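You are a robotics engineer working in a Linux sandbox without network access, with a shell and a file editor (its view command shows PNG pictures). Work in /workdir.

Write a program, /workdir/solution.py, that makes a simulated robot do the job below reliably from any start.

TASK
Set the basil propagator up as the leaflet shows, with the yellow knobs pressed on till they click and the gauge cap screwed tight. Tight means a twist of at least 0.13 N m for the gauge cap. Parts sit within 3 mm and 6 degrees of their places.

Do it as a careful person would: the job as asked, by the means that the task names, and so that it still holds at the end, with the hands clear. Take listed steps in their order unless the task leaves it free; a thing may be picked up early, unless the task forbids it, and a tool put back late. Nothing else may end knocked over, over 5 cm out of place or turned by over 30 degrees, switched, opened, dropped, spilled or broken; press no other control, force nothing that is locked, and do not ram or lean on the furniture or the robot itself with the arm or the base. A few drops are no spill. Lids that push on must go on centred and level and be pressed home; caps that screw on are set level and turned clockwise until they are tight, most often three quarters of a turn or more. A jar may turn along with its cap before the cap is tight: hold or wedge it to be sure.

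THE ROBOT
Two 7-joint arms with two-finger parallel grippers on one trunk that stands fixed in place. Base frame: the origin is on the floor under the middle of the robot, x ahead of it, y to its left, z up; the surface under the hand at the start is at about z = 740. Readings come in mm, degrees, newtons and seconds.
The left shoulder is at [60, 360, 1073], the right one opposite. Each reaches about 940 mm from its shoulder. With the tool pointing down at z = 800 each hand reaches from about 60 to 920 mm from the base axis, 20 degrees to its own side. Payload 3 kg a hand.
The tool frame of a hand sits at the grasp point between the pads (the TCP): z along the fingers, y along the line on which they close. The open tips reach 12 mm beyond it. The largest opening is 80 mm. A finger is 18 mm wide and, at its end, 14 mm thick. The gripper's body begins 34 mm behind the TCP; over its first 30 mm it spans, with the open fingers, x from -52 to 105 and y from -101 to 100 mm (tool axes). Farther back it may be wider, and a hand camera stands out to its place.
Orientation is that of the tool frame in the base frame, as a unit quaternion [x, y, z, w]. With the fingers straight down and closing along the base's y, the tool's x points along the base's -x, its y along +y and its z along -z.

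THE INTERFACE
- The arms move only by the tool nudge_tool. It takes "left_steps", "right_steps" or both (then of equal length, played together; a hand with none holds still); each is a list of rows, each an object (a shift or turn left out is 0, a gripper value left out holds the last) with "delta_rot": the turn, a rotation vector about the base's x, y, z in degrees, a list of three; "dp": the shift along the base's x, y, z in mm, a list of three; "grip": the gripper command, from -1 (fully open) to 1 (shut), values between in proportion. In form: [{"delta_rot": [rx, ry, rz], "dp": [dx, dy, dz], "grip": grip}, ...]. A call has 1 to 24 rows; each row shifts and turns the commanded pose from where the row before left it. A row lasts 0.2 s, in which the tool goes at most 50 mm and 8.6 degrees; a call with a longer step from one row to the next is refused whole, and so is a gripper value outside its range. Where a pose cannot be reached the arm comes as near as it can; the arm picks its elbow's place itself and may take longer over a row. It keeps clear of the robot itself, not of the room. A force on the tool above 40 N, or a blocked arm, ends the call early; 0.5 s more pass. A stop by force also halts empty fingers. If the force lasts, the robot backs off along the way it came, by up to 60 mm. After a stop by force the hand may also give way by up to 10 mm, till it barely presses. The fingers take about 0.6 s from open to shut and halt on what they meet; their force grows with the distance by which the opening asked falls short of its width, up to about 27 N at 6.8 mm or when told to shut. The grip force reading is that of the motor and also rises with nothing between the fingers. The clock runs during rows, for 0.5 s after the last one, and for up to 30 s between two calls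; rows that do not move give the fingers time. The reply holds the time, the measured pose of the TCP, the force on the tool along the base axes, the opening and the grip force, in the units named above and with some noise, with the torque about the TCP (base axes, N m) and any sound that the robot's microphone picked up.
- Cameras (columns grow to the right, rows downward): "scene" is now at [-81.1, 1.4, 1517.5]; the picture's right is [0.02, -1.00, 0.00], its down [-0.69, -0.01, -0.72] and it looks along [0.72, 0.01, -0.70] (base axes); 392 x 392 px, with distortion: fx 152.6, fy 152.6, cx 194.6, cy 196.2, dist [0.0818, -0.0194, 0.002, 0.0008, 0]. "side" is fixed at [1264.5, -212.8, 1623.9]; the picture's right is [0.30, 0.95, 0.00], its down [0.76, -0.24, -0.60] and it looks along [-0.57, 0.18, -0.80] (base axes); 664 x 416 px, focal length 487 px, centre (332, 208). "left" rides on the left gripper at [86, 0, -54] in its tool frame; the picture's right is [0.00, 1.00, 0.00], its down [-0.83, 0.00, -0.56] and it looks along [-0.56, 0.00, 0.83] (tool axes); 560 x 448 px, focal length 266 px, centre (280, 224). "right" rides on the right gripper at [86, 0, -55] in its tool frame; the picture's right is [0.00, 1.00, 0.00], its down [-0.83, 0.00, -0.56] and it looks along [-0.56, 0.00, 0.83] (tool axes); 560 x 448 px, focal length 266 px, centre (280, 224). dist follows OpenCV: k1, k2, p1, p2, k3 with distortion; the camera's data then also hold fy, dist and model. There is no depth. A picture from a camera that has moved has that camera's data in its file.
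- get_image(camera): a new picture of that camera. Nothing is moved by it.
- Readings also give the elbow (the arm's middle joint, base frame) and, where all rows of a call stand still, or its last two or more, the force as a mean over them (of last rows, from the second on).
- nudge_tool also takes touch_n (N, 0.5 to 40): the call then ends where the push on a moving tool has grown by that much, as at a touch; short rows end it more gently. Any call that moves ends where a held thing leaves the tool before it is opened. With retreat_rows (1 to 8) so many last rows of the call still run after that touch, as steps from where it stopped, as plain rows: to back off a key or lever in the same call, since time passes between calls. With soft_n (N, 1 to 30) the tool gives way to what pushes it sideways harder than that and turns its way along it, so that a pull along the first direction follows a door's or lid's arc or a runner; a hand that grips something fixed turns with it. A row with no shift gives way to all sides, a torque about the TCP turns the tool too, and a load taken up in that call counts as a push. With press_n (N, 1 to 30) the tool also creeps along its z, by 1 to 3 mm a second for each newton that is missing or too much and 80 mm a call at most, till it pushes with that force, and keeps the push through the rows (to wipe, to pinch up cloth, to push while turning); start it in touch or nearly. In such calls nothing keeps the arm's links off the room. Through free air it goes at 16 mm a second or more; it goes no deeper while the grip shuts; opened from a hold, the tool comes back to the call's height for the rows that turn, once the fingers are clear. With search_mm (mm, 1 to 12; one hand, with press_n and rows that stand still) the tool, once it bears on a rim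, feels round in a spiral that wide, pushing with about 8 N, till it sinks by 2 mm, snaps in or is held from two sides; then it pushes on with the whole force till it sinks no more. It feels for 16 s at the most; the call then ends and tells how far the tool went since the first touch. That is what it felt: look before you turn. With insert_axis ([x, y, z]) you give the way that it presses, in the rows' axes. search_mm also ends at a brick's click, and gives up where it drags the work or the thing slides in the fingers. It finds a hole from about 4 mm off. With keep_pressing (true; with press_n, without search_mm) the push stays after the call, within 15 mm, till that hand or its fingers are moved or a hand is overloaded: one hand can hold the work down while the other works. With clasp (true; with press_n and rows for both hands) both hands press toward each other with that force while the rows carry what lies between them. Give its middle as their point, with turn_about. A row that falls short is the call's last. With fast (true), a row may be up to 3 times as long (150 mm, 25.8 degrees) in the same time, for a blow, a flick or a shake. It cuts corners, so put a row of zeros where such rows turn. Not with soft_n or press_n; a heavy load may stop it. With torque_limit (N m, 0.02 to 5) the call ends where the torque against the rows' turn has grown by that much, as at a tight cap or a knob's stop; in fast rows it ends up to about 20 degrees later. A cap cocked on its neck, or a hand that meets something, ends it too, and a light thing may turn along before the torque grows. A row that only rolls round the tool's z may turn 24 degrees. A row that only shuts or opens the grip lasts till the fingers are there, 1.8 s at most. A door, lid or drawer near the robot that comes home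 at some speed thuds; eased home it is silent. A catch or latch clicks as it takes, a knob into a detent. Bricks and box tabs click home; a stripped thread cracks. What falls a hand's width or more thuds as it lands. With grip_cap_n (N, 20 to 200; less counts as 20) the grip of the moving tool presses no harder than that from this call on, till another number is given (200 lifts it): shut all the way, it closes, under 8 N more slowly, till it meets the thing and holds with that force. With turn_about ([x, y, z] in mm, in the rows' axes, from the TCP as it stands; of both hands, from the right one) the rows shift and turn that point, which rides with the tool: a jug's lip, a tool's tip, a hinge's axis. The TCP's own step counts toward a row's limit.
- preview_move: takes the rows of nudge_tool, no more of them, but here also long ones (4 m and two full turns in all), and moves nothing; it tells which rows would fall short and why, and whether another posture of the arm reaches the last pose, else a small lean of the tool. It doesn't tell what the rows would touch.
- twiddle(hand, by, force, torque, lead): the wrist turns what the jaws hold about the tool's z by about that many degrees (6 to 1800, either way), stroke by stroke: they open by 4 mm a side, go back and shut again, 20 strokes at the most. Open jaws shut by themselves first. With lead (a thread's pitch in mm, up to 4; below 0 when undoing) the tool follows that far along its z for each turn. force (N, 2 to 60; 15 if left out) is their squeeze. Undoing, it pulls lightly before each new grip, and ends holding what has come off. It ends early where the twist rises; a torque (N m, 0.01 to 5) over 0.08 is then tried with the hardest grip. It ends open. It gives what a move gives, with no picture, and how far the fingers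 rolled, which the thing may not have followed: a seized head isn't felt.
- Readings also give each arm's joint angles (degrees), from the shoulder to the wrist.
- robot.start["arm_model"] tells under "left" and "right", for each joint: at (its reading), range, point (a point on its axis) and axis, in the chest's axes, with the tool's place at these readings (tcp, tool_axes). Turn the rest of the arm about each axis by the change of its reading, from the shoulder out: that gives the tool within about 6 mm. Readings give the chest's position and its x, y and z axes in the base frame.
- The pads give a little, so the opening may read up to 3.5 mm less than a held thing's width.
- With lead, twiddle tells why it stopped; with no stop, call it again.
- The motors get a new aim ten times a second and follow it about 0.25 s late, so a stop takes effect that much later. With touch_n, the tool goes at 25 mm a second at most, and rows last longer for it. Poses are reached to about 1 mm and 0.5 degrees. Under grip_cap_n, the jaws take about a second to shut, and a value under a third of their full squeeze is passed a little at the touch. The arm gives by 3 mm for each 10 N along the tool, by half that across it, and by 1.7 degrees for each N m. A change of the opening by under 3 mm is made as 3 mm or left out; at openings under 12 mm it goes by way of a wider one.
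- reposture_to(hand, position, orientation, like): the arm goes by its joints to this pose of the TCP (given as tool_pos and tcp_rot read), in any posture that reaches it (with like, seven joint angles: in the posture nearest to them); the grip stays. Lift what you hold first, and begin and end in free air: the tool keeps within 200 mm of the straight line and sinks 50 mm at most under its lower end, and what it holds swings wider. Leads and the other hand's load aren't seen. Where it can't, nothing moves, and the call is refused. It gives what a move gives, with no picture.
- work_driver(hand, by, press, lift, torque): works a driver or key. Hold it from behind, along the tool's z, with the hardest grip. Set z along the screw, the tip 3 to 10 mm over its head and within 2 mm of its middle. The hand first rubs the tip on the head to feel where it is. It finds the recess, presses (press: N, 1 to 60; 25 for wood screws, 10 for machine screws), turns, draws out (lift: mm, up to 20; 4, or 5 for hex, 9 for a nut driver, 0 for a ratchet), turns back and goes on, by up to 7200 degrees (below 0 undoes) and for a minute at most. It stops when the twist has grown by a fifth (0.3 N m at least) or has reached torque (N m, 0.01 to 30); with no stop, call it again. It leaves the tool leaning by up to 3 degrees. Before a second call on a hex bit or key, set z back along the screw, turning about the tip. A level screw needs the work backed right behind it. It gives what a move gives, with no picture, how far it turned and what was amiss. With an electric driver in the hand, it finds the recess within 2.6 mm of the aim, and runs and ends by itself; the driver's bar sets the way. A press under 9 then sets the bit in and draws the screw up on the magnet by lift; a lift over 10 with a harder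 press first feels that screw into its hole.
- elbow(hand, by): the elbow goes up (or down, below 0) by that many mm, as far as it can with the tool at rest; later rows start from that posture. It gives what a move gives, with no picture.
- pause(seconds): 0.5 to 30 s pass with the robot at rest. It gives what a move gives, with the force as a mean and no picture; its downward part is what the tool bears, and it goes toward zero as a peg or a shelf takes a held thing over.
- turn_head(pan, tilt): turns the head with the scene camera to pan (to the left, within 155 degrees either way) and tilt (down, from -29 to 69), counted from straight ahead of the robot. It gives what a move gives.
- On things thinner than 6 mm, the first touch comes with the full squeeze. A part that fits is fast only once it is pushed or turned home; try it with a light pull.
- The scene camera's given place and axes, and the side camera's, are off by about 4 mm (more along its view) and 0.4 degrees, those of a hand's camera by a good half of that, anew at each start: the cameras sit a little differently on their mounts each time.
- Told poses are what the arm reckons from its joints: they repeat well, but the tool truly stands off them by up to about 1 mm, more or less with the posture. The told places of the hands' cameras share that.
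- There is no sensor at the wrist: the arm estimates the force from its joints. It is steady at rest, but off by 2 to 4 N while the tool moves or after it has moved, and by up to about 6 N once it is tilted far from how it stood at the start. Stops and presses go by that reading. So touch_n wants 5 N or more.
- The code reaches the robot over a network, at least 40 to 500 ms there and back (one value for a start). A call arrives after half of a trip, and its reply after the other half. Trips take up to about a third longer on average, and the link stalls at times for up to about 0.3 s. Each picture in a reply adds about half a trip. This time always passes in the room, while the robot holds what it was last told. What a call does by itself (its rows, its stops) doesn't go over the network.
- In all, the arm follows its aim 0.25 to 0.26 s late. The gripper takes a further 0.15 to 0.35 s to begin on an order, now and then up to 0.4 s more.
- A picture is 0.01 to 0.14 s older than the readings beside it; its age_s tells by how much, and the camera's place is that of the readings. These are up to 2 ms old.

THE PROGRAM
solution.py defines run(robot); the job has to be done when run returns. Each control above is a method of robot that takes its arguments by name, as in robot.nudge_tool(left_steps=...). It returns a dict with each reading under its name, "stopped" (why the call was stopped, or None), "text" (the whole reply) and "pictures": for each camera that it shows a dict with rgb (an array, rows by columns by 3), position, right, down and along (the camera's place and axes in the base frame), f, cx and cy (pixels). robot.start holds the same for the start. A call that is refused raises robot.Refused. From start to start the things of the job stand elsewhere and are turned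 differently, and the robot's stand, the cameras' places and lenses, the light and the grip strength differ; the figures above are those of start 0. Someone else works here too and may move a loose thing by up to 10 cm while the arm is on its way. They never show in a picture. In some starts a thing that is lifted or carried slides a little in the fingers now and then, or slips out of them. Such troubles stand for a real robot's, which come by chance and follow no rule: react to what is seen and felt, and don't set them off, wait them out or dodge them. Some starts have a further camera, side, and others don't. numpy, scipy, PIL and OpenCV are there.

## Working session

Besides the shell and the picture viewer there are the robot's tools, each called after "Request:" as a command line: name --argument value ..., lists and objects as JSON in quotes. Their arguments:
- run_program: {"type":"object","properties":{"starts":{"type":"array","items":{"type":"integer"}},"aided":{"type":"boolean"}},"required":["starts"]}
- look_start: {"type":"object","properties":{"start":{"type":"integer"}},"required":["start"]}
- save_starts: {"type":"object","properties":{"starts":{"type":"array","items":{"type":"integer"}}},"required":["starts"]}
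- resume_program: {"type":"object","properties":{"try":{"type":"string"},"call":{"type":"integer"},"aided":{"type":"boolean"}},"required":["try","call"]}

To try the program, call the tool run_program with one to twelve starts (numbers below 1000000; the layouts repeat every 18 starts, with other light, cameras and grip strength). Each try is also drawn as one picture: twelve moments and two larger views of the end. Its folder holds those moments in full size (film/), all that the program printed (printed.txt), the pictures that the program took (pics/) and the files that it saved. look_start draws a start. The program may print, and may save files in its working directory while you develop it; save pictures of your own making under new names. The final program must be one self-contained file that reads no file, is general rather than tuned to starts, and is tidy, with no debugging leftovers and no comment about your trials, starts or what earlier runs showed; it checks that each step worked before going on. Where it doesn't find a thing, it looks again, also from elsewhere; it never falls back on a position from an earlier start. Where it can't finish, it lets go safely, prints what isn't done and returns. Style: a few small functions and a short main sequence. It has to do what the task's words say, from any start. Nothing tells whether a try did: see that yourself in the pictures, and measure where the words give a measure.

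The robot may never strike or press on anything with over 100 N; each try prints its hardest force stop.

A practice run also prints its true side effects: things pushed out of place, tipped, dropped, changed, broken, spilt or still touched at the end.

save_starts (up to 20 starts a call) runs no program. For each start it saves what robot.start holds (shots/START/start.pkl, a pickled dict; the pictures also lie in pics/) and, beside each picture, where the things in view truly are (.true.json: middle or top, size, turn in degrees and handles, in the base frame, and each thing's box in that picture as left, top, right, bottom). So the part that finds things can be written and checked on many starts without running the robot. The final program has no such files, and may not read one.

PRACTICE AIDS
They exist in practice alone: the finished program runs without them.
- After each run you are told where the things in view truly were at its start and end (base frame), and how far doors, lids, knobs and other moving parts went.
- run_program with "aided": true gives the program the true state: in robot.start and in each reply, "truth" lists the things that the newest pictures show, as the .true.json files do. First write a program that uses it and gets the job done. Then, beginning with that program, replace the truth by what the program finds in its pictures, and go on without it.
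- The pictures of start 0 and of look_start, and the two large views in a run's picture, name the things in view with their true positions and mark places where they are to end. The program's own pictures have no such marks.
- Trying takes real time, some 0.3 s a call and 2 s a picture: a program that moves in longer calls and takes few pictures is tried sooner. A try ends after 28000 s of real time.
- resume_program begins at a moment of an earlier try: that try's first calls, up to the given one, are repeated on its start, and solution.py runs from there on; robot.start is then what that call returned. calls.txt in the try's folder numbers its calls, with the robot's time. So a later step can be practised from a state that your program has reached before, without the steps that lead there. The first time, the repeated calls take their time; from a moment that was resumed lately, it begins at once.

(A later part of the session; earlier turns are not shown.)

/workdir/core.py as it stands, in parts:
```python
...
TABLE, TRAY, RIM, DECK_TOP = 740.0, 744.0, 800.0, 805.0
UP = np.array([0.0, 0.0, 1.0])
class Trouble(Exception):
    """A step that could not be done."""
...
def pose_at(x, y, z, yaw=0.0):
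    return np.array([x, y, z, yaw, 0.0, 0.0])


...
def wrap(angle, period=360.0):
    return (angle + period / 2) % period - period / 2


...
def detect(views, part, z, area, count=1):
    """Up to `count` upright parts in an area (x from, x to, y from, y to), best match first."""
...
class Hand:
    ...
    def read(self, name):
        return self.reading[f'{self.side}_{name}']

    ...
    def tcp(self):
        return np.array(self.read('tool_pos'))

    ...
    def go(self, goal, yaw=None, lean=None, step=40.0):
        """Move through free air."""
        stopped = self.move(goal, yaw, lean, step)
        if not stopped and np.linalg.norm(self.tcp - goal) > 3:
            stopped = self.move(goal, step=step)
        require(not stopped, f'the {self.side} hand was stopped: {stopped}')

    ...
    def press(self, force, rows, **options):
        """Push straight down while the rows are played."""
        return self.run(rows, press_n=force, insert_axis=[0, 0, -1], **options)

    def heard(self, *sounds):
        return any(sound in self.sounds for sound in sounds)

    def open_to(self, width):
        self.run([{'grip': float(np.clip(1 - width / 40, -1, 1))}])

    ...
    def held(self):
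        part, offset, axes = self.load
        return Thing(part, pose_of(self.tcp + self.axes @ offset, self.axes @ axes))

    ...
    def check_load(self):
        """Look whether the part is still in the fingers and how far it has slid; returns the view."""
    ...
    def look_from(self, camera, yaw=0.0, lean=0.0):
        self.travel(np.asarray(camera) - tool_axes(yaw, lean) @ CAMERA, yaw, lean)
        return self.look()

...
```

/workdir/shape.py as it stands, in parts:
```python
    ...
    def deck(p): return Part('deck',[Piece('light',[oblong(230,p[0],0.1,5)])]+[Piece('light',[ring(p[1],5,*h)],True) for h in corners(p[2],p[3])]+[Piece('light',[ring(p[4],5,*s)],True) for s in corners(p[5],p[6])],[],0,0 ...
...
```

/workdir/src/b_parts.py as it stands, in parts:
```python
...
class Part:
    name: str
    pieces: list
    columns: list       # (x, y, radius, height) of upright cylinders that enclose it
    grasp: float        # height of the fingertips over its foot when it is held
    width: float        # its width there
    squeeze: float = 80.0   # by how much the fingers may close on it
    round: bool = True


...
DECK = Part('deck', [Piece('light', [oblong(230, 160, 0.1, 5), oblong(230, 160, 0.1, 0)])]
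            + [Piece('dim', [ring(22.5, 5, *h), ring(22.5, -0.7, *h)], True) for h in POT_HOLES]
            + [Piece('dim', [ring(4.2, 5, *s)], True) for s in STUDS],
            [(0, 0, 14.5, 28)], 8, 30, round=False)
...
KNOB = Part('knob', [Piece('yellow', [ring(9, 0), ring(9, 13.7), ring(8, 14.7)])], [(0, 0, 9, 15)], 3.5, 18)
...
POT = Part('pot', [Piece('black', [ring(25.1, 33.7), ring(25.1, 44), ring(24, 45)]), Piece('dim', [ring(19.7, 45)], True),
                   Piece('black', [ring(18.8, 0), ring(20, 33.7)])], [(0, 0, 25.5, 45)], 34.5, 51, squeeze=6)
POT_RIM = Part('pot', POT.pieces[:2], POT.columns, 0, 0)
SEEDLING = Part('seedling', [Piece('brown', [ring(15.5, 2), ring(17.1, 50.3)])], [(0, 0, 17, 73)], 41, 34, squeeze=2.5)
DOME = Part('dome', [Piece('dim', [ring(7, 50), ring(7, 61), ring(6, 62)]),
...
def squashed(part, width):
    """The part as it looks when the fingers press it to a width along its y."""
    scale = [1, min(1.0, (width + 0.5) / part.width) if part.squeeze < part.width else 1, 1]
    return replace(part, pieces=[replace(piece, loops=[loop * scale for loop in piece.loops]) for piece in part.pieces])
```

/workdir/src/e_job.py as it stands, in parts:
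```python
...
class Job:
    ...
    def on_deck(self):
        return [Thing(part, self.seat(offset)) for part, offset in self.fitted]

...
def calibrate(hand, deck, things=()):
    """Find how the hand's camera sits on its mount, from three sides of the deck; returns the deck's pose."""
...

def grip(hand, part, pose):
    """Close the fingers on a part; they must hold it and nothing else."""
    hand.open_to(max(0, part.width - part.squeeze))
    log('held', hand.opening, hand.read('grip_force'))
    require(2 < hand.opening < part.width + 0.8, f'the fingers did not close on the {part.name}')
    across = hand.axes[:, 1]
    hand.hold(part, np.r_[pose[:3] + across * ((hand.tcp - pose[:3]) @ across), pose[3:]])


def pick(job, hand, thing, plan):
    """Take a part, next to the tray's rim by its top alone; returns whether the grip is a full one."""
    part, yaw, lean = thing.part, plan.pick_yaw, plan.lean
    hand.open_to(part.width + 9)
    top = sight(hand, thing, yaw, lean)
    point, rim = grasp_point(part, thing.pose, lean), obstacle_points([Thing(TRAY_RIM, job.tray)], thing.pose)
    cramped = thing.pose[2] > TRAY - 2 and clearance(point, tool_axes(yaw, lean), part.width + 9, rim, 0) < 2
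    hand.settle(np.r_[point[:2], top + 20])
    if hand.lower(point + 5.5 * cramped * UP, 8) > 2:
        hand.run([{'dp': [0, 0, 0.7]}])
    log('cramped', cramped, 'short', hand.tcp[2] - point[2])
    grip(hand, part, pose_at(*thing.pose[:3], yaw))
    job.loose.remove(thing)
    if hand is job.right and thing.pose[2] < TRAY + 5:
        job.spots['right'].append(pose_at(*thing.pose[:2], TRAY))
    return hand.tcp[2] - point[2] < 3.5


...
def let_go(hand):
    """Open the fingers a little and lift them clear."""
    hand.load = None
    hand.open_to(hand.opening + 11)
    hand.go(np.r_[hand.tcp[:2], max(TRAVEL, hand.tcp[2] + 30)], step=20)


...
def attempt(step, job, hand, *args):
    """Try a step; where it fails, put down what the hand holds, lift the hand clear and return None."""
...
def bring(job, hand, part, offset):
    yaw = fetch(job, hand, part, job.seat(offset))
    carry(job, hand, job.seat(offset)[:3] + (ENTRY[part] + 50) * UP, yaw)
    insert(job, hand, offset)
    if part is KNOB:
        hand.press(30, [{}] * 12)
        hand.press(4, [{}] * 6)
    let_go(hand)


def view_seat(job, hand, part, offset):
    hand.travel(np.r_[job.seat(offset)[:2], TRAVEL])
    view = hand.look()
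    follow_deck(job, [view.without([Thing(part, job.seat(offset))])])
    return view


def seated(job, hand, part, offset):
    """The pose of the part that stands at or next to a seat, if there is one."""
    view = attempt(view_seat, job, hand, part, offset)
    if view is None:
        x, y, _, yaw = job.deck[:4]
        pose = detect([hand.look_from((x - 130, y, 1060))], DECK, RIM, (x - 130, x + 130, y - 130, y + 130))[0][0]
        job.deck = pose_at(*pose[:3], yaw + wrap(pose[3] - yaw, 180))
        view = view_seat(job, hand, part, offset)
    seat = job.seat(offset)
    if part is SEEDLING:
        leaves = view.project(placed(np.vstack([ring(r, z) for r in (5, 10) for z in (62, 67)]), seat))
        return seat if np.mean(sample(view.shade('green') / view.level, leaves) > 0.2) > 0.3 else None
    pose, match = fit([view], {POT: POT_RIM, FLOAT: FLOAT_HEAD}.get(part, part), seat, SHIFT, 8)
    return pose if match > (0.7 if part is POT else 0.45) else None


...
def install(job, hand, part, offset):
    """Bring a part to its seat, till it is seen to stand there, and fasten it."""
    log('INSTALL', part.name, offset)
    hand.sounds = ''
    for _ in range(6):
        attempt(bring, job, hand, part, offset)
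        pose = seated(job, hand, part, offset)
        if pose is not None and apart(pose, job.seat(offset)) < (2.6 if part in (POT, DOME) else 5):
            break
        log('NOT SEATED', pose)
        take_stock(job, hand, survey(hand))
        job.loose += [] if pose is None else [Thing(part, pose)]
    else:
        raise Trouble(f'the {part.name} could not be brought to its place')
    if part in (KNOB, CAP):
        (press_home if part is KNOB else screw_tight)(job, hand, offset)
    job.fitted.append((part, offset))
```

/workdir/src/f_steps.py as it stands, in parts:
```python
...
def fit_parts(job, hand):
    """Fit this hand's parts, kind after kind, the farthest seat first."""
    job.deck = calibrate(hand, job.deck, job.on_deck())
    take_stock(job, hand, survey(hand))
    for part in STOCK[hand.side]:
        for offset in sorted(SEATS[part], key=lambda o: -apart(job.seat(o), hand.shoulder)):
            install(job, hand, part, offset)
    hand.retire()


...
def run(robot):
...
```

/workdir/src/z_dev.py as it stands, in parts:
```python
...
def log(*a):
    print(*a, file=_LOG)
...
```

```bash
cd /workdir && cp -r src src_019 && python3 - <<'EOF'
import re
def sub(f,a,b):
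    s=open(f).read(); assert s.count(a)==1,(f,a,s.count(a)); open(f,'w').write(s.replace(a,b))
sub('src/b_parts.py',"[(0, 0, 17, 73)], 41, 34, squeeze=2.5)","[(0, 0, 17, 73)], 41, 34.2)")
sub('src/b_parts.py',"    squeeze: float = 80.0   # by how much the fingers may close on it\n","")
sub('src/b_parts.py',", 34.5, 51, squeeze=6)",", 34.5, 51)")
sub('src/b_parts.py',"min(1.0, (width + 0.5) / part.width) if part.squeeze < part.width else 1, 1]","min(1.0, (width + 0.5) / part.width) if part is POT else 1, 1]")
sub('src/e_job.py','''def grip(hand, part, pose):
    """Close the fingers on a part; they must hold it and nothing else."""
    hand.open_to(max(0, part.width - part.squeeze))
''','''def grip(hand, part, pose, width=0.0):
    """Close the fingers on a part; they must hold it and nothing else."""
    hand.open_to(width)
''')
sub('src/e_job.py','''def pick(job, hand, thing, plan):''','''def pinch(hand, part, pose):
    """Close on a soft part by about a millimetre, beyond which the jaws press hard; try the hold with a small lift."""
    point = hand.tcp
    for dent, squeeze in product((0, 0.7, 1.4, 2.1), (0.9, 1.0, 0.8, 1.1)):
        grip(hand, part, pose, part.width - dent - squeeze)
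        hand.run([{}] * 5)
        log('pinch', dent, squeeze, hand.opening)
        if 0.7 < part.width - dent - hand.opening < 1.8:
            hand.go(point + 10 * UP)
            hand.check_load()
            if hand.held.pose[2] > pose[2] + 5:
                return
        hand.load = None
        hand.open_to(part.width + 9)
        hand.go(point)
    raise Trouble(f'the {part.name} does not stay in the fingers')


def pick(job, hand, thing, plan):''')
sub('src/e_job.py','''    grip(hand, part, pose_at(*thing.pose[:3], yaw))
    job.loose.remove(thing)
''','''    full, pose = hand.tcp[2] - point[2] < 3.5, pose_at(*thing.pose[:3], yaw)
    if part is SEEDLING:
        pinch(hand, part, pose)
    else:
        grip(hand, part, pose, part.width - 6 if part is POT else 0)
    job.loose.remove(thing)
''')
sub('src/e_job.py',"    return hand.tcp[2] - point[2] < 3.5\n","    return full\n")
sub('src/e_job.py','''        hand.press(30, [{}] * 12)
''','''        for force in (14, 20, 26, 32):
            if not hand.heard('snap', 'click'):
                hand.press(force, [{}] * 8)
''')
sub('src/e_job.py','''    view = attempt(view_seat, job, hand, part, offset)
    if view is None:
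        x, y, _, yaw = job.deck[:4]
        pose = detect([hand.look_from((x - 130, y, 1060))], DECK, RIM, (x - 130, x + 130, y - 130, y + 130))[0][0]
        job.deck = pose_at(*pose[:3], yaw + wrap(pose[3] - yaw, 180))
        view = view_seat(job, hand, part, offset)
    seat = job.seat(offset)
''','''    view = at_deck(view_seat, job, hand, part, offset)
    seat = job.seat(offset)
''')
sub('src/e_job.py','''def view_seat(job''','''def at_deck(step, job, hand, *args):
    """Do a step at the propagator; where it fails, look for the propagator from farther off and do it again."""
    try:
        return step(job, hand, *args)
    except Trouble as trouble:
        print(f'Trouble: {trouble}.')
        log('TROUBLE', trouble, hand.reading['clock'])
    let_go(hand)
    x, y, _, yaw = job.deck[:4]
    pose = detect([hand.look_from((x - 130, y, 1060))], DECK, RIM, (x - 130, x + 130, y - 130, y + 130))[0][0]
    job.deck = pose_at(*pose[:3], yaw + wrap(pose[3] - yaw, 180))
    return step(job, hand, *args)


def view_seat(job''')
sub('src/e_job.py',"        (press_home if part is KNOB else screw_tight)(job, hand, offset)","        at_deck(press_home if part is KNOB else screw_tight, job, hand, offset)")
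sub('src/f_steps.py',"    job.deck = calibrate(hand, job.deck, job.on_deck())\n","    job.deck = at_deck(lambda *_: calibrate(hand, job.deck, job.on_deck()), job, hand)\n")
EOF
./build.sh
```

```text
(no output)
```

Request:
run_program --starts '[219,221,223,225,226,227,228,229,230,231,232,233]'

```text
start 219: the program ran to its end; ended at 1120 s after 711 calls; force stops 0; side effects: none; picture: runs/023_start219/film.png
truly, at the start (base frame, mm): propagator tank middle [770.0, -13.0, 778.0], turned -90.0 degrees; planting deck middle [669.0, 292.0, 758.0], turned -92.0 degrees; level float middle [851.0, 334.0, 796.0], turned -92.0 degrees; seedling pot middle [597.0, -222.0, 766.0], turned -87.0 degrees; basil seedling middle [601.0, -303.0, 780.0], turned -177.0 degrees; clear dome middle [606.0, -388.0, 776.0], turned -87.0 degrees; seedling pot middle [675.0, -218.0, 766.0], turned -87.0 degrees; basil seedling middle [679.0, -299.0, 780.0], turned -142.0 degrees; clear dome middle [684.0, -384.0, 776.0], turned -87.0 degrees; seedling pot middle [753.0, -214.0, 766.0], turned -87.0 degrees; basil seedling middle [757.0, -295.0, 780.0], turned -107.0 degrees; clear dome middle [761.0, -380.0, 776.0], turned -87.0 degrees; seedling pot middle [831.0, -210.0, 766.0], turned -87.0 degrees; basil seedling middle [835.0, -291.0, 780.0], turned -72.0 degrees; clear dome middle [839.0, -376.0, 776.0], turned -87.0 degrees; locking knob middle [800.0, 410.0, 751.0], turned -170.0 degrees
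truly, at the end (base frame, mm): propagator tank middle [629.0, 8.0, 778.0], turned -89.0 degrees; planting deck middle [629.0, 7.0, 814.0], turned -89.0 degrees; level float middle [629.0, 8.0, 793.0], turned -122.0 degrees; seedling pot middle [672.0, -44.0, 794.0], turned -64.0 degrees; basil seedling middle [670.0, 63.0, 811.0], turned -168.0 degrees; clear dome middle [588.0, -46.0, 838.0], turned -54.0 degrees; seedling pot middle [586.0, 60.0, 794.0], turned -112.0 degrees; basil seedling middle [671.0, -44.0, 811.0], turned -161.0 degrees; clear dome middle [586.0, 61.0, 838.0], turned -47.0 degrees; seedling pot middle [588.0, -46.0, 794.0], turned -88.0 degrees; basil seedling middle [586.0, 61.0, 811.0], turned -23.0 degrees; clear dome middle [671.0, -44.0, 838.0], turned -58.0 degrees; seedling pot middle [670.0, 62.0, 794.0], turned -116.0 degrees; basil seedling middle [589.0, -47.0, 811.0], turned -67.0 degrees; clear dome middle [670.0, 62.0, 838.0], turned -51.0 degrees; locking knob middle [559.0, 110.0, 814.0], turned 83.0 degrees
The propagator is set up.

start 221: the program ran to its end; ended at 1237 s after 710 calls; force stops 0; side effects: none; picture: runs/023_start221/film.png
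truly, at the start (base frame, mm): propagator tank middle [779.0, -46.0, 778.0], turned -70.0 degrees; planting deck middle [667.0, 253.0, 758.0], turned -89.0 degrees; level float middle [846.0, 306.0, 796.0], turned -89.0 degrees; seedling pot middle [611.0, -274.0, 766.0], turned -86.0 degrees; basil seedling middle [618.0, -355.0, 780.0], turned -176.0 degrees; clear dome middle [624.0, -440.0, 776.0], turned -86.0 degrees; seedling pot middle [689.0, -268.0, 766.0], turned -86.0 degrees; basil seedling middle [695.0, -349.0, 780.0], turned -141.0 degrees; clear dome middle [702.0, -434.0, 776.0], turned -86.0 degrees; seedling pot middle [767.0, -261.0, 766.0], turned -86.0 degrees; basil seedling middle [773.0, -343.0, 780.0], turned -106.0 degrees; clear dome middle [780.0, -428.0, 776.0], turned -86.0 degrees; seedling pot middle [845.0, -255.0, 766.0], turned -86.0 degrees; basil seedling middle [851.0, -337.0, 780.0], turned -71.0 degrees; clear dome middle [858.0, -422.0, 776.0], turned -86.0 degrees; locking knob middle [874.0, 260.0, 751.0], turned 114.0 degrees
truly, at the end (base frame, mm): propagator tank middle [642.0, -28.0, 778.0], turned -90.0 degrees; planting deck middle [643.0, -29.0, 814.0], turned -90.0 degrees; level float middle [641.0, -29.0, 793.0], turned -119.0 degrees; seedling pot middle [685.0, -82.0, 794.0], turned -61.0 degrees; basil seedling middle [616.0, -293.0, 761.0], turned 180.0 degrees; clear dome middle [624.0, -440.0, 776.0], turned -86.0 degrees; seedling pot middle [602.0, 25.0, 794.0], turned -110.0 degrees; basil seedling middle [602.0, 24.0, 811.0], turned -56.0 degrees; clear dome middle [702.0, -434.0, 776.0], turned -86.0 degrees; seedling pot middle [602.0, -80.0, 794.0], turned -141.0 degrees; basil seedling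 middle [684.0, -82.0, 811.0], turned -123.0 degrees; clear dome middle [780.0, -428.0, 776.0], turned -86.0 degrees; seedling pot middle [686.0, 22.0, 794.0], turned -103.0 degrees; basil seedling middle [685.0, 23.0, 811.0], turned -61.0 degrees; clear dome middle [858.0, -422.0, 776.0], turned -86.0 degrees; locking knob middle [575.0, 75.0, 814.0], turned 111.0 degrees
Trouble: the knob is not where it was seen.
Trouble: the seedling is not in the fingers.
Trouble: no seedling is to be found.
Trouble: no seedling is to be found.
Trouble: no seedling is to be found.
Trouble: no seedling is to be found.
Trouble: no seedling is to be found.
Stopped: the seedling could not be brought to its place. Not fitted: 1 x seedling, 4 x dome.

start 223: the program ran to its end; ended at 1302 s after 811 calls; force stops 0; side effects: none; picture: runs/023_start223/film.png
truly, at the start (base frame, mm): propagator tank middle [716.0, 17.0, 778.0], turned -176.0 degrees; planting deck middle [670.0, 291.0, 758.0], turned -90.0 degrees; level float middle [850.0, 341.0, 796.0], turned -90.0 degrees; seedling pot middle [621.0, -202.0, 766.0], turned -95.0 degrees; basil seedling middle [614.0, -283.0, 780.0], turned 175.0 degrees; clear dome middle [607.0, -368.0, 776.0], turned -95.0 degrees; seedling pot middle [699.0, -208.0, 766.0], turned -95.0 degrees; basil seedling middle [692.0, -290.0, 780.0], turned -150.0 degrees; clear dome middle [685.0, -375.0, 776.0], turned -95.0 degrees; seedling pot middle [776.0, -215.0, 766.0], turned -95.0 degrees; basil seedling middle [770.0, -296.0, 780.0], turned -115.0 degrees; clear dome middle [762.0, -381.0, 776.0], turned -95.0 degrees; seedling pot middle [854.0, -221.0, 766.0], turned -95.0 degrees; basil seedling middle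 [847.0, -303.0, 780.0], turned -80.0 degrees; clear dome middle [840.0, -388.0, 776.0], turned -95.0 degrees; locking knob middle [882.0, 407.0, 751.0], turned 48.0 degrees
truly, at the end (base frame, mm): propagator tank middle [645.0, -2.0, 778.0], turned -90.0 degrees; planting deck middle [646.0, -3.0, 814.0], turned -90.0 degrees; level float middle [644.0, -2.0, 793.0], turned -124.0 degrees; seedling pot middle [687.0, 49.0, 794.0], turned -34.0 degrees; basil seedling middle [688.0, 49.0, 811.0], turned -179.0 degrees; clear dome middle [757.0, -196.0, 774.0], turned -108.0 degrees; seedling pot middle [687.0, -56.0, 794.0], turned -122.0 degrees; basil seedling middle [687.0, -57.0, 811.0], turned -168.0 degrees; clear dome middle [687.0, 48.0, 838.0], turned -61.0 degrees; seedling pot middle [605.0, 49.0, 794.0], turned -169.0 degrees; basil seedling middle [604.0, 48.0, 811.0], turned -32.0 degrees; clear dome middle [687.0, -58.0, 838.0], turned -67.0 degrees; seedling pot middle [605.0, -57.0, 794.0], turned -125.0 degrees; basil seedling middle [604.0, -57.0, 811.0], turned -74.0 degrees; clear dome middle [604.0, 48.0, 838.0], turned -56.0 degrees; locking knob middle [577.0, 101.0, 814.0], turned 101.0 degrees
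Trouble: the tank is not where it was seen.
Trouble: the dome is not in the fingers.
Trouble: no dome is to be found.
Trouble: no dome is to be found.
Trouble: no dome is to be found.
Trouble: no dome is to be found.
Trouble: no dome is to be found.
Trouble: no dome is to be found.
Stopped: the dome could not be brought to its place. Not fitted: 1 x dome.

start 225: the program ran to its end; ended at 291 s after 177 calls; force stops 0; side effects: none; picture: runs/023_start225/film.png
truly, at the start (base frame, mm): propagator tank middle [761.0, -92.0, 778.0], turned -162.0 degrees; planting deck middle [653.0, 192.0, 758.0], turned -88.0 degrees; level float middle [831.0, 248.0, 796.0], turned -88.0 degrees; seedling pot middle [625.0, -309.0, 766.0], turned -94.0 degrees; basil seedling middle [620.0, -391.0, 780.0], turned 176.0 degrees; clear dome middle [615.0, -476.0, 776.0], turned -94.0 degrees; seedling pot middle [703.0, -314.0, 766.0], turned -94.0 degrees; basil seedling middle [698.0, -396.0, 780.0], turned -149.0 degrees; clear dome middle [692.0, -481.0, 776.0], turned -94.0 degrees; seedling pot middle [781.0, -319.0, 766.0], turned -94.0 degrees; basil seedling middle [776.0, -401.0, 780.0], turned -114.0 degrees; clear dome middle [770.0, -485.0, 776.0], turned -94.0 degrees; seedling pot middle [858.0, -324.0, 766.0], turned -94.0 degrees; basil seedling middle [853.0, -405.0, 780.0], turned -79.0 degrees; clear dome middle [848.0, -490.0, 776.0], turned -94.0 degrees; locking knob middle [908.0, 258.0, 747.0], turned 150.0 degrees
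truly, at the end (base frame, mm): propagator tank middle [629.0, -91.0, 778.0], turned -90.0 degrees; planting deck middle [629.0, -92.0, 814.0], turned -90.0 degrees; level float middle [831.0, 248.0, 796.0], turned -88.0 degrees; seedling pot middle [625.0, -309.0, 766.0], turned -94.0 degrees; basil seedling middle [620.0, -391.0, 780.0], turned 176.0 degrees; clear dome middle [615.0, -476.0, 776.0], turned -94.0 degrees; seedling pot middle [703.0, -314.0, 766.0], turned -94.0 degrees; basil seedling middle [698.0, -396.0, 780.0], turned -149.0 degrees; clear dome middle [692.0, -481.0, 776.0], turned -94.0 degrees; seedling pot middle [781.0, -319.0, 766.0], turned -94.0 degrees; basil seedling middle [776.0, -401.0, 780.0], turned -114.0 degrees; clear dome middle [770.0, -485.0, 776.0], turned -94.0 degrees; seedling pot middle [858.0, -324.0, 766.0], turned -94.0 degrees; basil seedling middle [853.0, -405.0, 780.0], turned -79.0 degrees; clear dome middle [848.0, -490.0, 776.0], turned -94.0 degrees; locking knob middle [908.0, 258.0, 747.0], turned 150.0 degrees
Stopped: 32 is not a number from 1 to 30. Not fitted: 3 x knob, 1 x float, 1 x gauge cap, 4 x pot, 4 x seedling, 4 x dome.

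start 226: the program ran to its end; ended at 1062 s after 664 calls; force stops 0; side effects: none; picture: runs/023_start226/film.png
truly, at the start (base frame, mm): propagator tank middle [766.0, 4.0, 778.0], turned -21.0 degrees; planting deck middle [656.0, 297.0, 758.0], turned -92.0 degrees; level float middle [837.0, 341.0, 796.0], turned -92.0 degrees; seedling pot middle [584.0, -217.0, 766.0], turned -90.0 degrees; basil seedling middle [584.0, -299.0, 780.0], turned 180.0 degrees; clear dome middle [583.0, -384.0, 776.0], turned -90.0 degrees; seedling pot middle [662.0, -217.0, 766.0], turned -90.0 degrees; basil seedling middle [662.0, -299.0, 780.0], turned -145.0 degrees; clear dome middle [661.0, -384.0, 776.0], turned -90.0 degrees; seedling pot middle [740.0, -217.0, 766.0], turned -90.0 degrees; basil seedling middle [740.0, -299.0, 780.0], turned -110.0 degrees; clear dome middle [739.0, -384.0, 776.0], turned -90.0 degrees; seedling pot middle [818.0, -217.0, 766.0], turned -90.0 degrees; basil seedling middle [818.0, -299.0, 780.0], turned -75.0 degrees; clear dome middle [817.0, -384.0, 776.0], turned -90.0 degrees; locking knob middle [783.0, 319.0, 751.0], turned -4.0 degrees
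truly, at the end (base frame, mm): propagator tank middle [609.0, 9.0, 778.0], turned 90.0 degrees; planting deck middle [609.0, 9.0, 814.0], turned -90.0 degrees; level float middle [609.0, 10.0, 793.0], turned -124.0 degrees; seedling pot middle [650.0, -44.0, 794.0], turned -57.0 degrees; basil seedling middle [582.0, -242.0, 761.0], turned -179.0 degrees; clear dome middle [583.0, -384.0, 776.0], turned -90.0 degrees; seedling pot middle [567.0, -45.0, 794.0], turned -152.0 degrees; basil seedling middle [650.0, 62.0, 811.0], turned -136.0 degrees; clear dome middle [661.0, -384.0, 776.0], turned -90.0 degrees; seedling pot middle [567.0, 62.0, 794.0], turned -12.0 degrees; basil seedling middle [651.0, -44.0, 811.0], turned -128.0 degrees; clear dome middle [739.0, -384.0, 776.0], turned -90.0 degrees; seedling pot middle [651.0, 62.0, 794.0], turned -115.0 degrees; basil seedling middle [566.0, 63.0, 811.0], turned 10.0 degrees; clear dome middle [817.0, -384.0, 776.0], turned -90.0 degrees; locking knob middle [677.0, 113.0, 814.0], turned -11.0 degrees
Trouble: the seedling is not in the fingers.
Trouble: no seedling is to be found.
Trouble: no seedling is to be found.
Trouble: no seedling is to be found.
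Trouble: no seedling is to be found.
Trouble: no seedling is to be found.
Trouble: no seedling is to be found.
Stopped: the seedling could not be brought to its place. Not fitted: 1 x seedling, 4 x dome.

start 227: the program ran to its end; ended at 1314 s after 696 calls; force stops 0; side effects: none; picture: runs/023_start227/film.png
truly, at the start (base frame, mm): propagator tank middle [809.0, -38.0, 778.0], turned -84.0 degrees; planting deck middle [661.0, 252.0, 758.0], turned -93.0 degrees; level float middle [843.0, 292.0, 796.0], turned -93.0 degrees; seedling pot middle [624.0, -265.0, 766.0], turned -84.0 degrees; basil seedling middle [632.0, -347.0, 780.0], turned -174.0 degrees; clear dome middle [641.0, -432.0, 776.0], turned -84.0 degrees; seedling pot middle [701.0, -257.0, 766.0], turned -84.0 degrees; basil seedling middle [710.0, -339.0, 780.0], turned -139.0 degrees; clear dome middle [718.0, -424.0, 776.0], turned -84.0 degrees; seedling pot middle [779.0, -249.0, 766.0], turned -84.0 degrees; basil seedling middle [787.0, -331.0, 780.0], turned -104.0 degrees; clear dome middle [796.0, -416.0, 776.0], turned -84.0 degrees; seedling pot middle [857.0, -242.0, 766.0], turned -84.0 degrees; basil seedling middle [865.0, -323.0, 780.0], turned -69.0 degrees; clear dome middle [874.0, -408.0, 776.0], turned -84.0 degrees; locking knob middle [786.0, 292.0, 751.0], turned 156.0 degrees
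truly, at the end (base frame, mm): propagator tank middle [644.0, -41.0, 778.0], turned -88.0 degrees; planting deck middle [644.0, -40.0, 814.0], turned -88.0 degrees; level float middle [643.0, -40.0, 793.0], turned -120.0 degrees; seedling pot middle [683.0, 14.0, 794.0], turned -24.0 degrees; basil seedling middle [601.0, 11.0, 811.0], turned 179.0 degrees; clear dome middle [601.0, 10.0, 838.0], turned -43.0 degrees; seedling pot middle [686.0, -92.0, 794.0], turned -121.0 degrees; basil seedling middle [687.0, -91.0, 811.0], turned -158.0 degrees; clear dome middle [686.0, -91.0, 838.0], turned -56.0 degrees; seedling pot middle [601.0, 10.0, 794.0], turned 1.0 degrees; basil seedling middle [684.0, 14.0, 811.0], turned -86.0 degrees; clear dome middle [683.0, 13.0, 838.0], turned -49.0 degrees; seedling pot middle [605.0, -95.0, 794.0], turned -57.0 degrees; basil seedling middle [604.0, -94.0, 811.0], turned -66.0 degrees; clear dome middle [605.0, -95.0, 838.0], turned -55.0 degrees; locking knob middle [708.0, 65.0, 814.0], turned 169.0 degrees
The propagator is set up.

start 228: the program ran to its end; ended at 1513 s after 795 calls; force stops 0; side effects: none; picture: runs/023_start228/film.png
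truly, at the start (base frame, mm): propagator tank middle [838.0, -54.0, 778.0], turned -100.0 degrees; planting deck middle [659.0, 237.0, 758.0], turned -89.0 degrees; level float middle [838.0, 290.0, 796.0], turned -89.0 degrees; seedling pot middle [620.0, -258.0, 766.0], turned -92.0 degrees; basil seedling middle [617.0, -340.0, 780.0], turned 178.0 degrees; clear dome middle [615.0, -425.0, 776.0], turned -92.0 degrees; seedling pot middle [698.0, -261.0, 766.0], turned -92.0 degrees; basil seedling middle [695.0, -343.0, 780.0], turned -147.0 degrees; clear dome middle [693.0, -428.0, 776.0], turned -92.0 degrees; seedling pot middle [776.0, -263.0, 766.0], turned -92.0 degrees; basil seedling middle [773.0, -345.0, 780.0], turned -112.0 degrees; clear dome middle [771.0, -430.0, 776.0], turned -92.0 degrees; seedling pot middle [854.0, -266.0, 766.0], turned -92.0 degrees; basil seedling middle [851.0, -348.0, 780.0], turned -77.0 degrees; clear dome middle [849.0, -433.0, 776.0], turned -92.0 degrees; locking knob middle [910.0, 240.0, 747.0], turned -78.0 degrees
truly, at the end (base frame, mm): propagator tank middle [635.0, -49.0, 778.0], turned -90.0 degrees; planting deck middle [635.0, -50.0, 814.0], turned -90.0 degrees; level float middle [634.0, -50.0, 793.0], turned -119.0 degrees; seedling pot middle [676.0, 4.0, 794.0], turned -32.0 degrees; basil seedling middle [677.0, 5.0, 811.0], turned -164.0 degrees; clear dome middle [594.0, -101.0, 838.0], turned -60.0 degrees; seedling pot middle [676.0, -102.0, 794.0], turned -127.0 degrees; basil seedling middle [677.0, -102.0, 811.0], turned -165.0 degrees; clear dome middle [594.0, 4.0, 838.0], turned -52.0 degrees; seedling pot middle [593.0, 4.0, 794.0], turned -6.0 degrees; basil seedling middle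 [595.0, 4.0, 811.0], turned -19.0 degrees; clear dome middle [676.0, -101.0, 838.0], turned -63.0 degrees; seedling pot middle [594.0, -102.0, 794.0], turned -123.0 degrees; basil seedling middle [594.0, -102.0, 811.0], turned -73.0 degrees; clear dome middle [677.0, 4.0, 838.0], turned -56.0 degrees; locking knob middle [566.0, 54.0, 814.0], turned -109.0 degrees
Trouble: the knob is not where it was seen.
The propagator is set up.

start 229: the program ran to its end; ended at 1151 s after 740 calls; force stops 0; side effects: none; picture: runs/023_start229/film.png
truly, at the start (base frame, mm): propagator tank middle [785.0, -23.0, 778.0], turned 174.0 degrees; planting deck middle [648.0, 234.0, 758.0], turned -89.0 degrees; level float middle [827.0, 288.0, 796.0], turned -89.0 degrees; seedling pot middle [619.0, -253.0, 766.0], turned -97.0 degrees; basil seedling middle [609.0, -335.0, 780.0], turned 173.0 degrees; clear dome middle [599.0, -419.0, 776.0], turned -97.0 degrees; seedling pot middle [696.0, -263.0, 766.0], turned -97.0 degrees; basil seedling middle [686.0, -344.0, 780.0], turned -152.0 degrees; clear dome middle [676.0, -428.0, 776.0], turned -97.0 degrees; seedling pot middle [774.0, -272.0, 766.0], turned -97.0 degrees; basil seedling middle [764.0, -353.0, 780.0], turned -117.0 degrees; clear dome middle [754.0, -438.0, 776.0], turned -97.0 degrees; seedling pot middle [851.0, -281.0, 766.0], turned -97.0 degrees; basil seedling middle [841.0, -363.0, 780.0], turned -82.0 degrees; clear dome middle [831.0, -447.0, 776.0], turned -97.0 degrees; locking knob middle [892.0, 260.0, 747.0], turned 36.0 degrees
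truly, at the end (base frame, mm): propagator tank middle [622.0, -61.0, 778.0], turned -90.0 degrees; planting deck middle [622.0, -62.0, 814.0], turned -89.0 degrees; level float middle [621.0, -61.0, 793.0], turned -121.0 degrees; seedling pot middle [664.0, -115.0, 794.0], turned -125.0 degrees; basil seedling middle [662.0, -10.0, 811.0], turned -168.0 degrees; clear dome middle [663.0, -10.0, 838.0], turned -61.0 degrees; seedling pot middle [581.0, -10.0, 794.0], turned -32.0 degrees; basil seedling middle [664.0, -115.0, 811.0], turned -171.0 degrees; clear dome middle [663.0, -116.0, 838.0], turned -68.0 degrees; seedling pot middle [583.0, -115.0, 794.0], turned -149.0 degrees; basil seedling middle [582.0, -11.0, 811.0], turned -24.0 degrees; clear dome middle [581.0, -11.0, 838.0], turned -57.0 degrees; seedling pot middle [662.0, -10.0, 794.0], turned -112.0 degrees; basil seedling middle [582.0, -117.0, 811.0], turned -67.0 degrees; clear dome middle [583.0, -116.0, 838.0], turned -65.0 degrees; locking knob middle [554.0, 42.0, 814.0], turned -3.0 degrees
The propagator is set up.

start 230: the program ran to its end; ended at 1248 s after 809 calls; force stops 0; side effects: none; picture: runs/023_start230/film.png
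truly, at the start (base frame, mm): propagator tank middle [694.0, -78.0, 778.0], turned 9.0 degrees; planting deck middle [681.0, 241.0, 758.0], turned -91.0 degrees; level float middle [862.0, 288.0, 796.0], turned -91.0 degrees; seedling pot middle [601.0, -262.0, 766.0], turned -91.0 degrees; basil seedling middle [599.0, -344.0, 780.0], turned 179.0 degrees; clear dome middle [597.0, -429.0, 776.0], turned -91.0 degrees; seedling pot middle [679.0, -264.0, 766.0], turned -91.0 degrees; basil seedling middle [677.0, -346.0, 780.0], turned -146.0 degrees; clear dome middle [675.0, -431.0, 776.0], turned -91.0 degrees; seedling pot middle [757.0, -266.0, 766.0], turned -91.0 degrees; basil seedling middle [755.0, -348.0, 780.0], turned -111.0 degrees; clear dome middle [753.0, -433.0, 776.0], turned -91.0 degrees; seedling pot middle [835.0, -268.0, 766.0], turned -91.0 degrees; basil seedling middle [833.0, -350.0, 780.0], turned -76.0 degrees; clear dome middle [831.0, -435.0, 776.0], turned -91.0 degrees; locking knob middle [895.0, 338.0, 751.0], turned -57.0 degrees
truly, at the end (base frame, mm): propagator tank middle [627.0, -41.0, 778.0], turned 89.0 degrees; planting deck middle [628.0, -40.0, 814.0], turned -91.0 degrees; level float middle [625.0, -42.0, 793.0], turned -119.0 degrees; seedling pot middle [669.0, -93.0, 794.0], turned -69.0 degrees; basil seedling middle [671.0, 14.0, 811.0], turned -172.0 degrees; clear dome middle [586.0, -91.0, 838.0], turned -57.0 degrees; seedling pot middle [588.0, 15.0, 794.0], turned -119.0 degrees; basil seedling middle [669.0, -93.0, 811.0], turned -164.0 degrees; clear dome middle [588.0, 15.0, 838.0], turned -50.0 degrees; seedling pot middle [585.0, -91.0, 794.0], turned -152.0 degrees; basil seedling middle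 [589.0, 15.0, 811.0], turned -28.0 degrees; clear dome middle [668.0, -92.0, 838.0], turned -62.0 degrees; seedling pot middle [670.0, 13.0, 794.0], turned -110.0 degrees; basil seedling middle [585.0, -91.0, 811.0], turned -71.0 degrees; clear dome middle [670.0, 14.0, 838.0], turned -55.0 degrees; locking knob middle [561.0, 64.0, 814.0], turned -49.0 degrees
Trouble: the gauge cap is not in the fingers.
The propagator is set up.

start 231: the program ran to its end; ended at 1211 s after 693 calls; force stops 0; side effects: none; picture: runs/023_start231/film.png
truly, at the start (base frame, mm): propagator tank middle [737.0, -60.0, 778.0], turned 86.0 degrees; planting deck middle [665.0, 237.0, 758.0], turned -87.0 degrees; level float middle [843.0, 295.0, 796.0], turned -87.0 degrees; seedling pot middle [593.0, -273.0, 766.0], turned -91.0 degrees; basil seedling middle [592.0, -355.0, 780.0], turned 179.0 degrees; clear dome middle [591.0, -440.0, 776.0], turned -91.0 degrees; seedling pot middle [671.0, -274.0, 766.0], turned -91.0 degrees; basil seedling middle [670.0, -356.0, 780.0], turned -146.0 degrees; clear dome middle [669.0, -441.0, 776.0], turned -91.0 degrees; seedling pot middle [749.0, -275.0, 766.0], turned -91.0 degrees; basil seedling middle [748.0, -357.0, 780.0], turned -111.0 degrees; clear dome middle [747.0, -442.0, 776.0], turned -91.0 degrees; seedling pot middle [827.0, -276.0, 766.0], turned -91.0 degrees; basil seedling middle [826.0, -358.0, 780.0], turned -76.0 degrees; clear dome middle [825.0, -443.0, 776.0], turned -91.0 degrees; locking knob middle [864.0, 363.0, 751.0], turned 92.0 degrees
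truly, at the end (base frame, mm): propagator tank middle [624.0, -43.0, 778.0], turned 89.0 degrees; planting deck middle [624.0, -43.0, 814.0], turned -91.0 degrees; level float middle [623.0, -44.0, 793.0], turned -120.0 degrees; seedling pot middle [664.0, -96.0, 794.0], turned -66.0 degrees; basil seedling middle [622.0, -398.0, 761.0], turned -160.0 degrees; clear dome middle [591.0, -442.0, 776.0], turned -92.0 degrees; seedling pot middle [581.0, -95.0, 794.0], turned -161.0 degrees; basil seedling middle [667.0, 9.0, 811.0], turned -135.0 degrees; clear dome middle [672.0, -442.0, 776.0], turned -91.0 degrees; seedling pot middle [583.0, 12.0, 794.0], turned -172.0 degrees; basil seedling middle [663.0, -95.0, 811.0], turned -127.0 degrees; clear dome middle [747.0, -442.0, 776.0], turned -91.0 degrees; seedling pot middle [666.0, 10.0, 794.0], turned -116.0 degrees; basil seedling middle [583.0, 12.0, 811.0], turned 10.0 degrees; clear dome middle [825.0, -443.0, 776.0], turned -91.0 degrees; locking knob middle [694.0, 58.0, 814.0], turned 35.0 degrees
Trouble: the seedling is not in the fingers.
Trouble: no seedling is to be found.
Trouble: no seedling is to be found.
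Trouble: no seedling is to be found.
Trouble: no seedling is to be found.
Trouble: no seedling is to be found.
Trouble: no seedling is to be found.
Stopped: the seedling could not be brought to its place. Not fitted: 1 x seedling, 4 x dome.

start 232: the program ran to its end; ended at 1238 s after 723 calls; force stops 0; side effects: none; picture: runs/023_start232/film.png
truly, at the start (base frame, mm): propagator tank middle [791.0, -49.0, 778.0], turned -16.0 degrees; planting deck middle [684.0, 241.0, 758.0], turned -87.0 degrees; level float middle [861.0, 300.0, 796.0], turned -87.0 degrees; seedling pot middle [609.0, -272.0, 766.0], turned -91.0 degrees; basil seedling middle [607.0, -354.0, 780.0], turned 179.0 degrees; clear dome middle [605.0, -439.0, 776.0], turned -91.0 degrees; seedling pot middle [686.0, -274.0, 766.0], turned -91.0 degrees; basil seedling middle [685.0, -356.0, 780.0], turned -146.0 degrees; clear dome middle [683.0, -441.0, 776.0], turned -91.0 degrees; seedling pot middle [764.0, -275.0, 766.0], turned -91.0 degrees; basil seedling middle [763.0, -357.0, 780.0], turned -111.0 degrees; clear dome middle [761.0, -442.0, 776.0], turned -91.0 degrees; seedling pot middle [842.0, -277.0, 766.0], turned -91.0 degrees; basil seedling middle [841.0, -359.0, 780.0], turned -76.0 degrees; clear dome middle [839.0, -444.0, 776.0], turned -91.0 degrees; locking knob middle [807.0, 217.0, 751.0], turned -177.0 degrees
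truly, at the end (base frame, mm): propagator tank middle [636.0, -38.0, 778.0], turned 90.0 degrees; planting deck middle [637.0, -37.0, 814.0], turned -90.0 degrees; level float middle [637.0, -39.0, 793.0], turned -127.0 degrees; seedling pot middle [679.0, -89.0, 794.0], turned -65.0 degrees; basil seedling middle [678.0, 19.0, 811.0], turned -170.0 degrees; clear dome middle [597.0, -89.0, 838.0], turned -57.0 degrees; seedling pot middle [596.0, -89.0, 794.0], turned -12.0 degrees; basil seedling middle [679.0, -89.0, 811.0], turned -163.0 degrees; clear dome middle [595.0, 18.0, 838.0], turned -48.0 degrees; seedling pot middle [596.0, 17.0, 794.0], turned -72.0 degrees; basil seedling middle [595.0, 17.0, 811.0], turned -26.0 degrees; clear dome middle [678.0, -88.0, 838.0], turned -61.0 degrees; seedling pot middle [678.0, 17.0, 794.0], turned -117.0 degrees; basil seedling middle [597.0, -89.0, 811.0], turned -69.0 degrees; clear dome middle [678.0, 18.0, 838.0], turned -54.0 degrees; locking knob middle [568.0, 65.0, 814.0], turned 155.0 degrees
Trouble: the pot is not where it was seen.
The propagator is set up.

start 233: the program ran to its end; ended at 1189 s after 740 calls; force stops 0; side effects: none; picture: runs/023_start233/film.png
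truly, at the start (base frame, mm): propagator tank middle [782.0, -51.0, 778.0], turned 4.0 degrees; planting deck middle [667.0, 249.0, 758.0], turned -88.0 degrees; level float middle [845.0, 303.0, 796.0], turned -88.0 degrees; seedling pot middle [616.0, -267.0, 766.0], turned -92.0 degrees; basil seedling middle [614.0, -349.0, 780.0], turned 178.0 degrees; clear dome middle [611.0, -434.0, 776.0], turned -92.0 degrees; seedling pot middle [694.0, -269.0, 766.0], turned -92.0 degrees; basil seedling middle [692.0, -351.0, 780.0], turned -147.0 degrees; clear dome middle [689.0, -436.0, 776.0], turned -92.0 degrees; seedling pot middle [772.0, -271.0, 766.0], turned -92.0 degrees; basil seedling middle [770.0, -353.0, 780.0], turned -112.0 degrees; clear dome middle [767.0, -438.0, 776.0], turned -92.0 degrees; seedling pot middle [850.0, -274.0, 766.0], turned -92.0 degrees; basil seedling middle [848.0, -356.0, 780.0], turned -77.0 degrees; clear dome middle [845.0, -440.0, 776.0], turned -92.0 degrees; locking knob middle [870.0, 355.0, 751.0], turned 137.0 degrees
truly, at the end (base frame, mm): propagator tank middle [643.0, -41.0, 778.0], turned 88.0 degrees; planting deck middle [643.0, -41.0, 814.0], turned -92.0 degrees; level float middle [644.0, -40.0, 793.0], turned -121.0 degrees; seedling pot middle [682.0, -95.0, 794.0], turned -68.0 degrees; basil seedling middle [685.0, 11.0, 811.0], turned -172.0 degrees; clear dome middle [600.0, -95.0, 838.0], turned -58.0 degrees; seedling pot middle [603.0, 13.0, 794.0], turned -115.0 degrees; basil seedling middle [682.0, -96.0, 811.0], turned -164.0 degrees; clear dome middle [602.0, 12.0, 838.0], turned -51.0 degrees; seedling pot middle [601.0, -94.0, 794.0], turned -152.0 degrees; basil seedling middle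 [604.0, 11.0, 811.0], turned -27.0 degrees; clear dome middle [682.0, -96.0, 838.0], turned -62.0 degrees; seedling pot middle [685.0, 11.0, 794.0], turned -108.0 degrees; basil seedling middle [601.0, -94.0, 811.0], turned -71.0 degrees; clear dome middle [686.0, 10.0, 838.0], turned -55.0 degrees; locking knob middle [578.0, 65.0, 814.0], turned 84.0 degrees
The propagator is set up.
```

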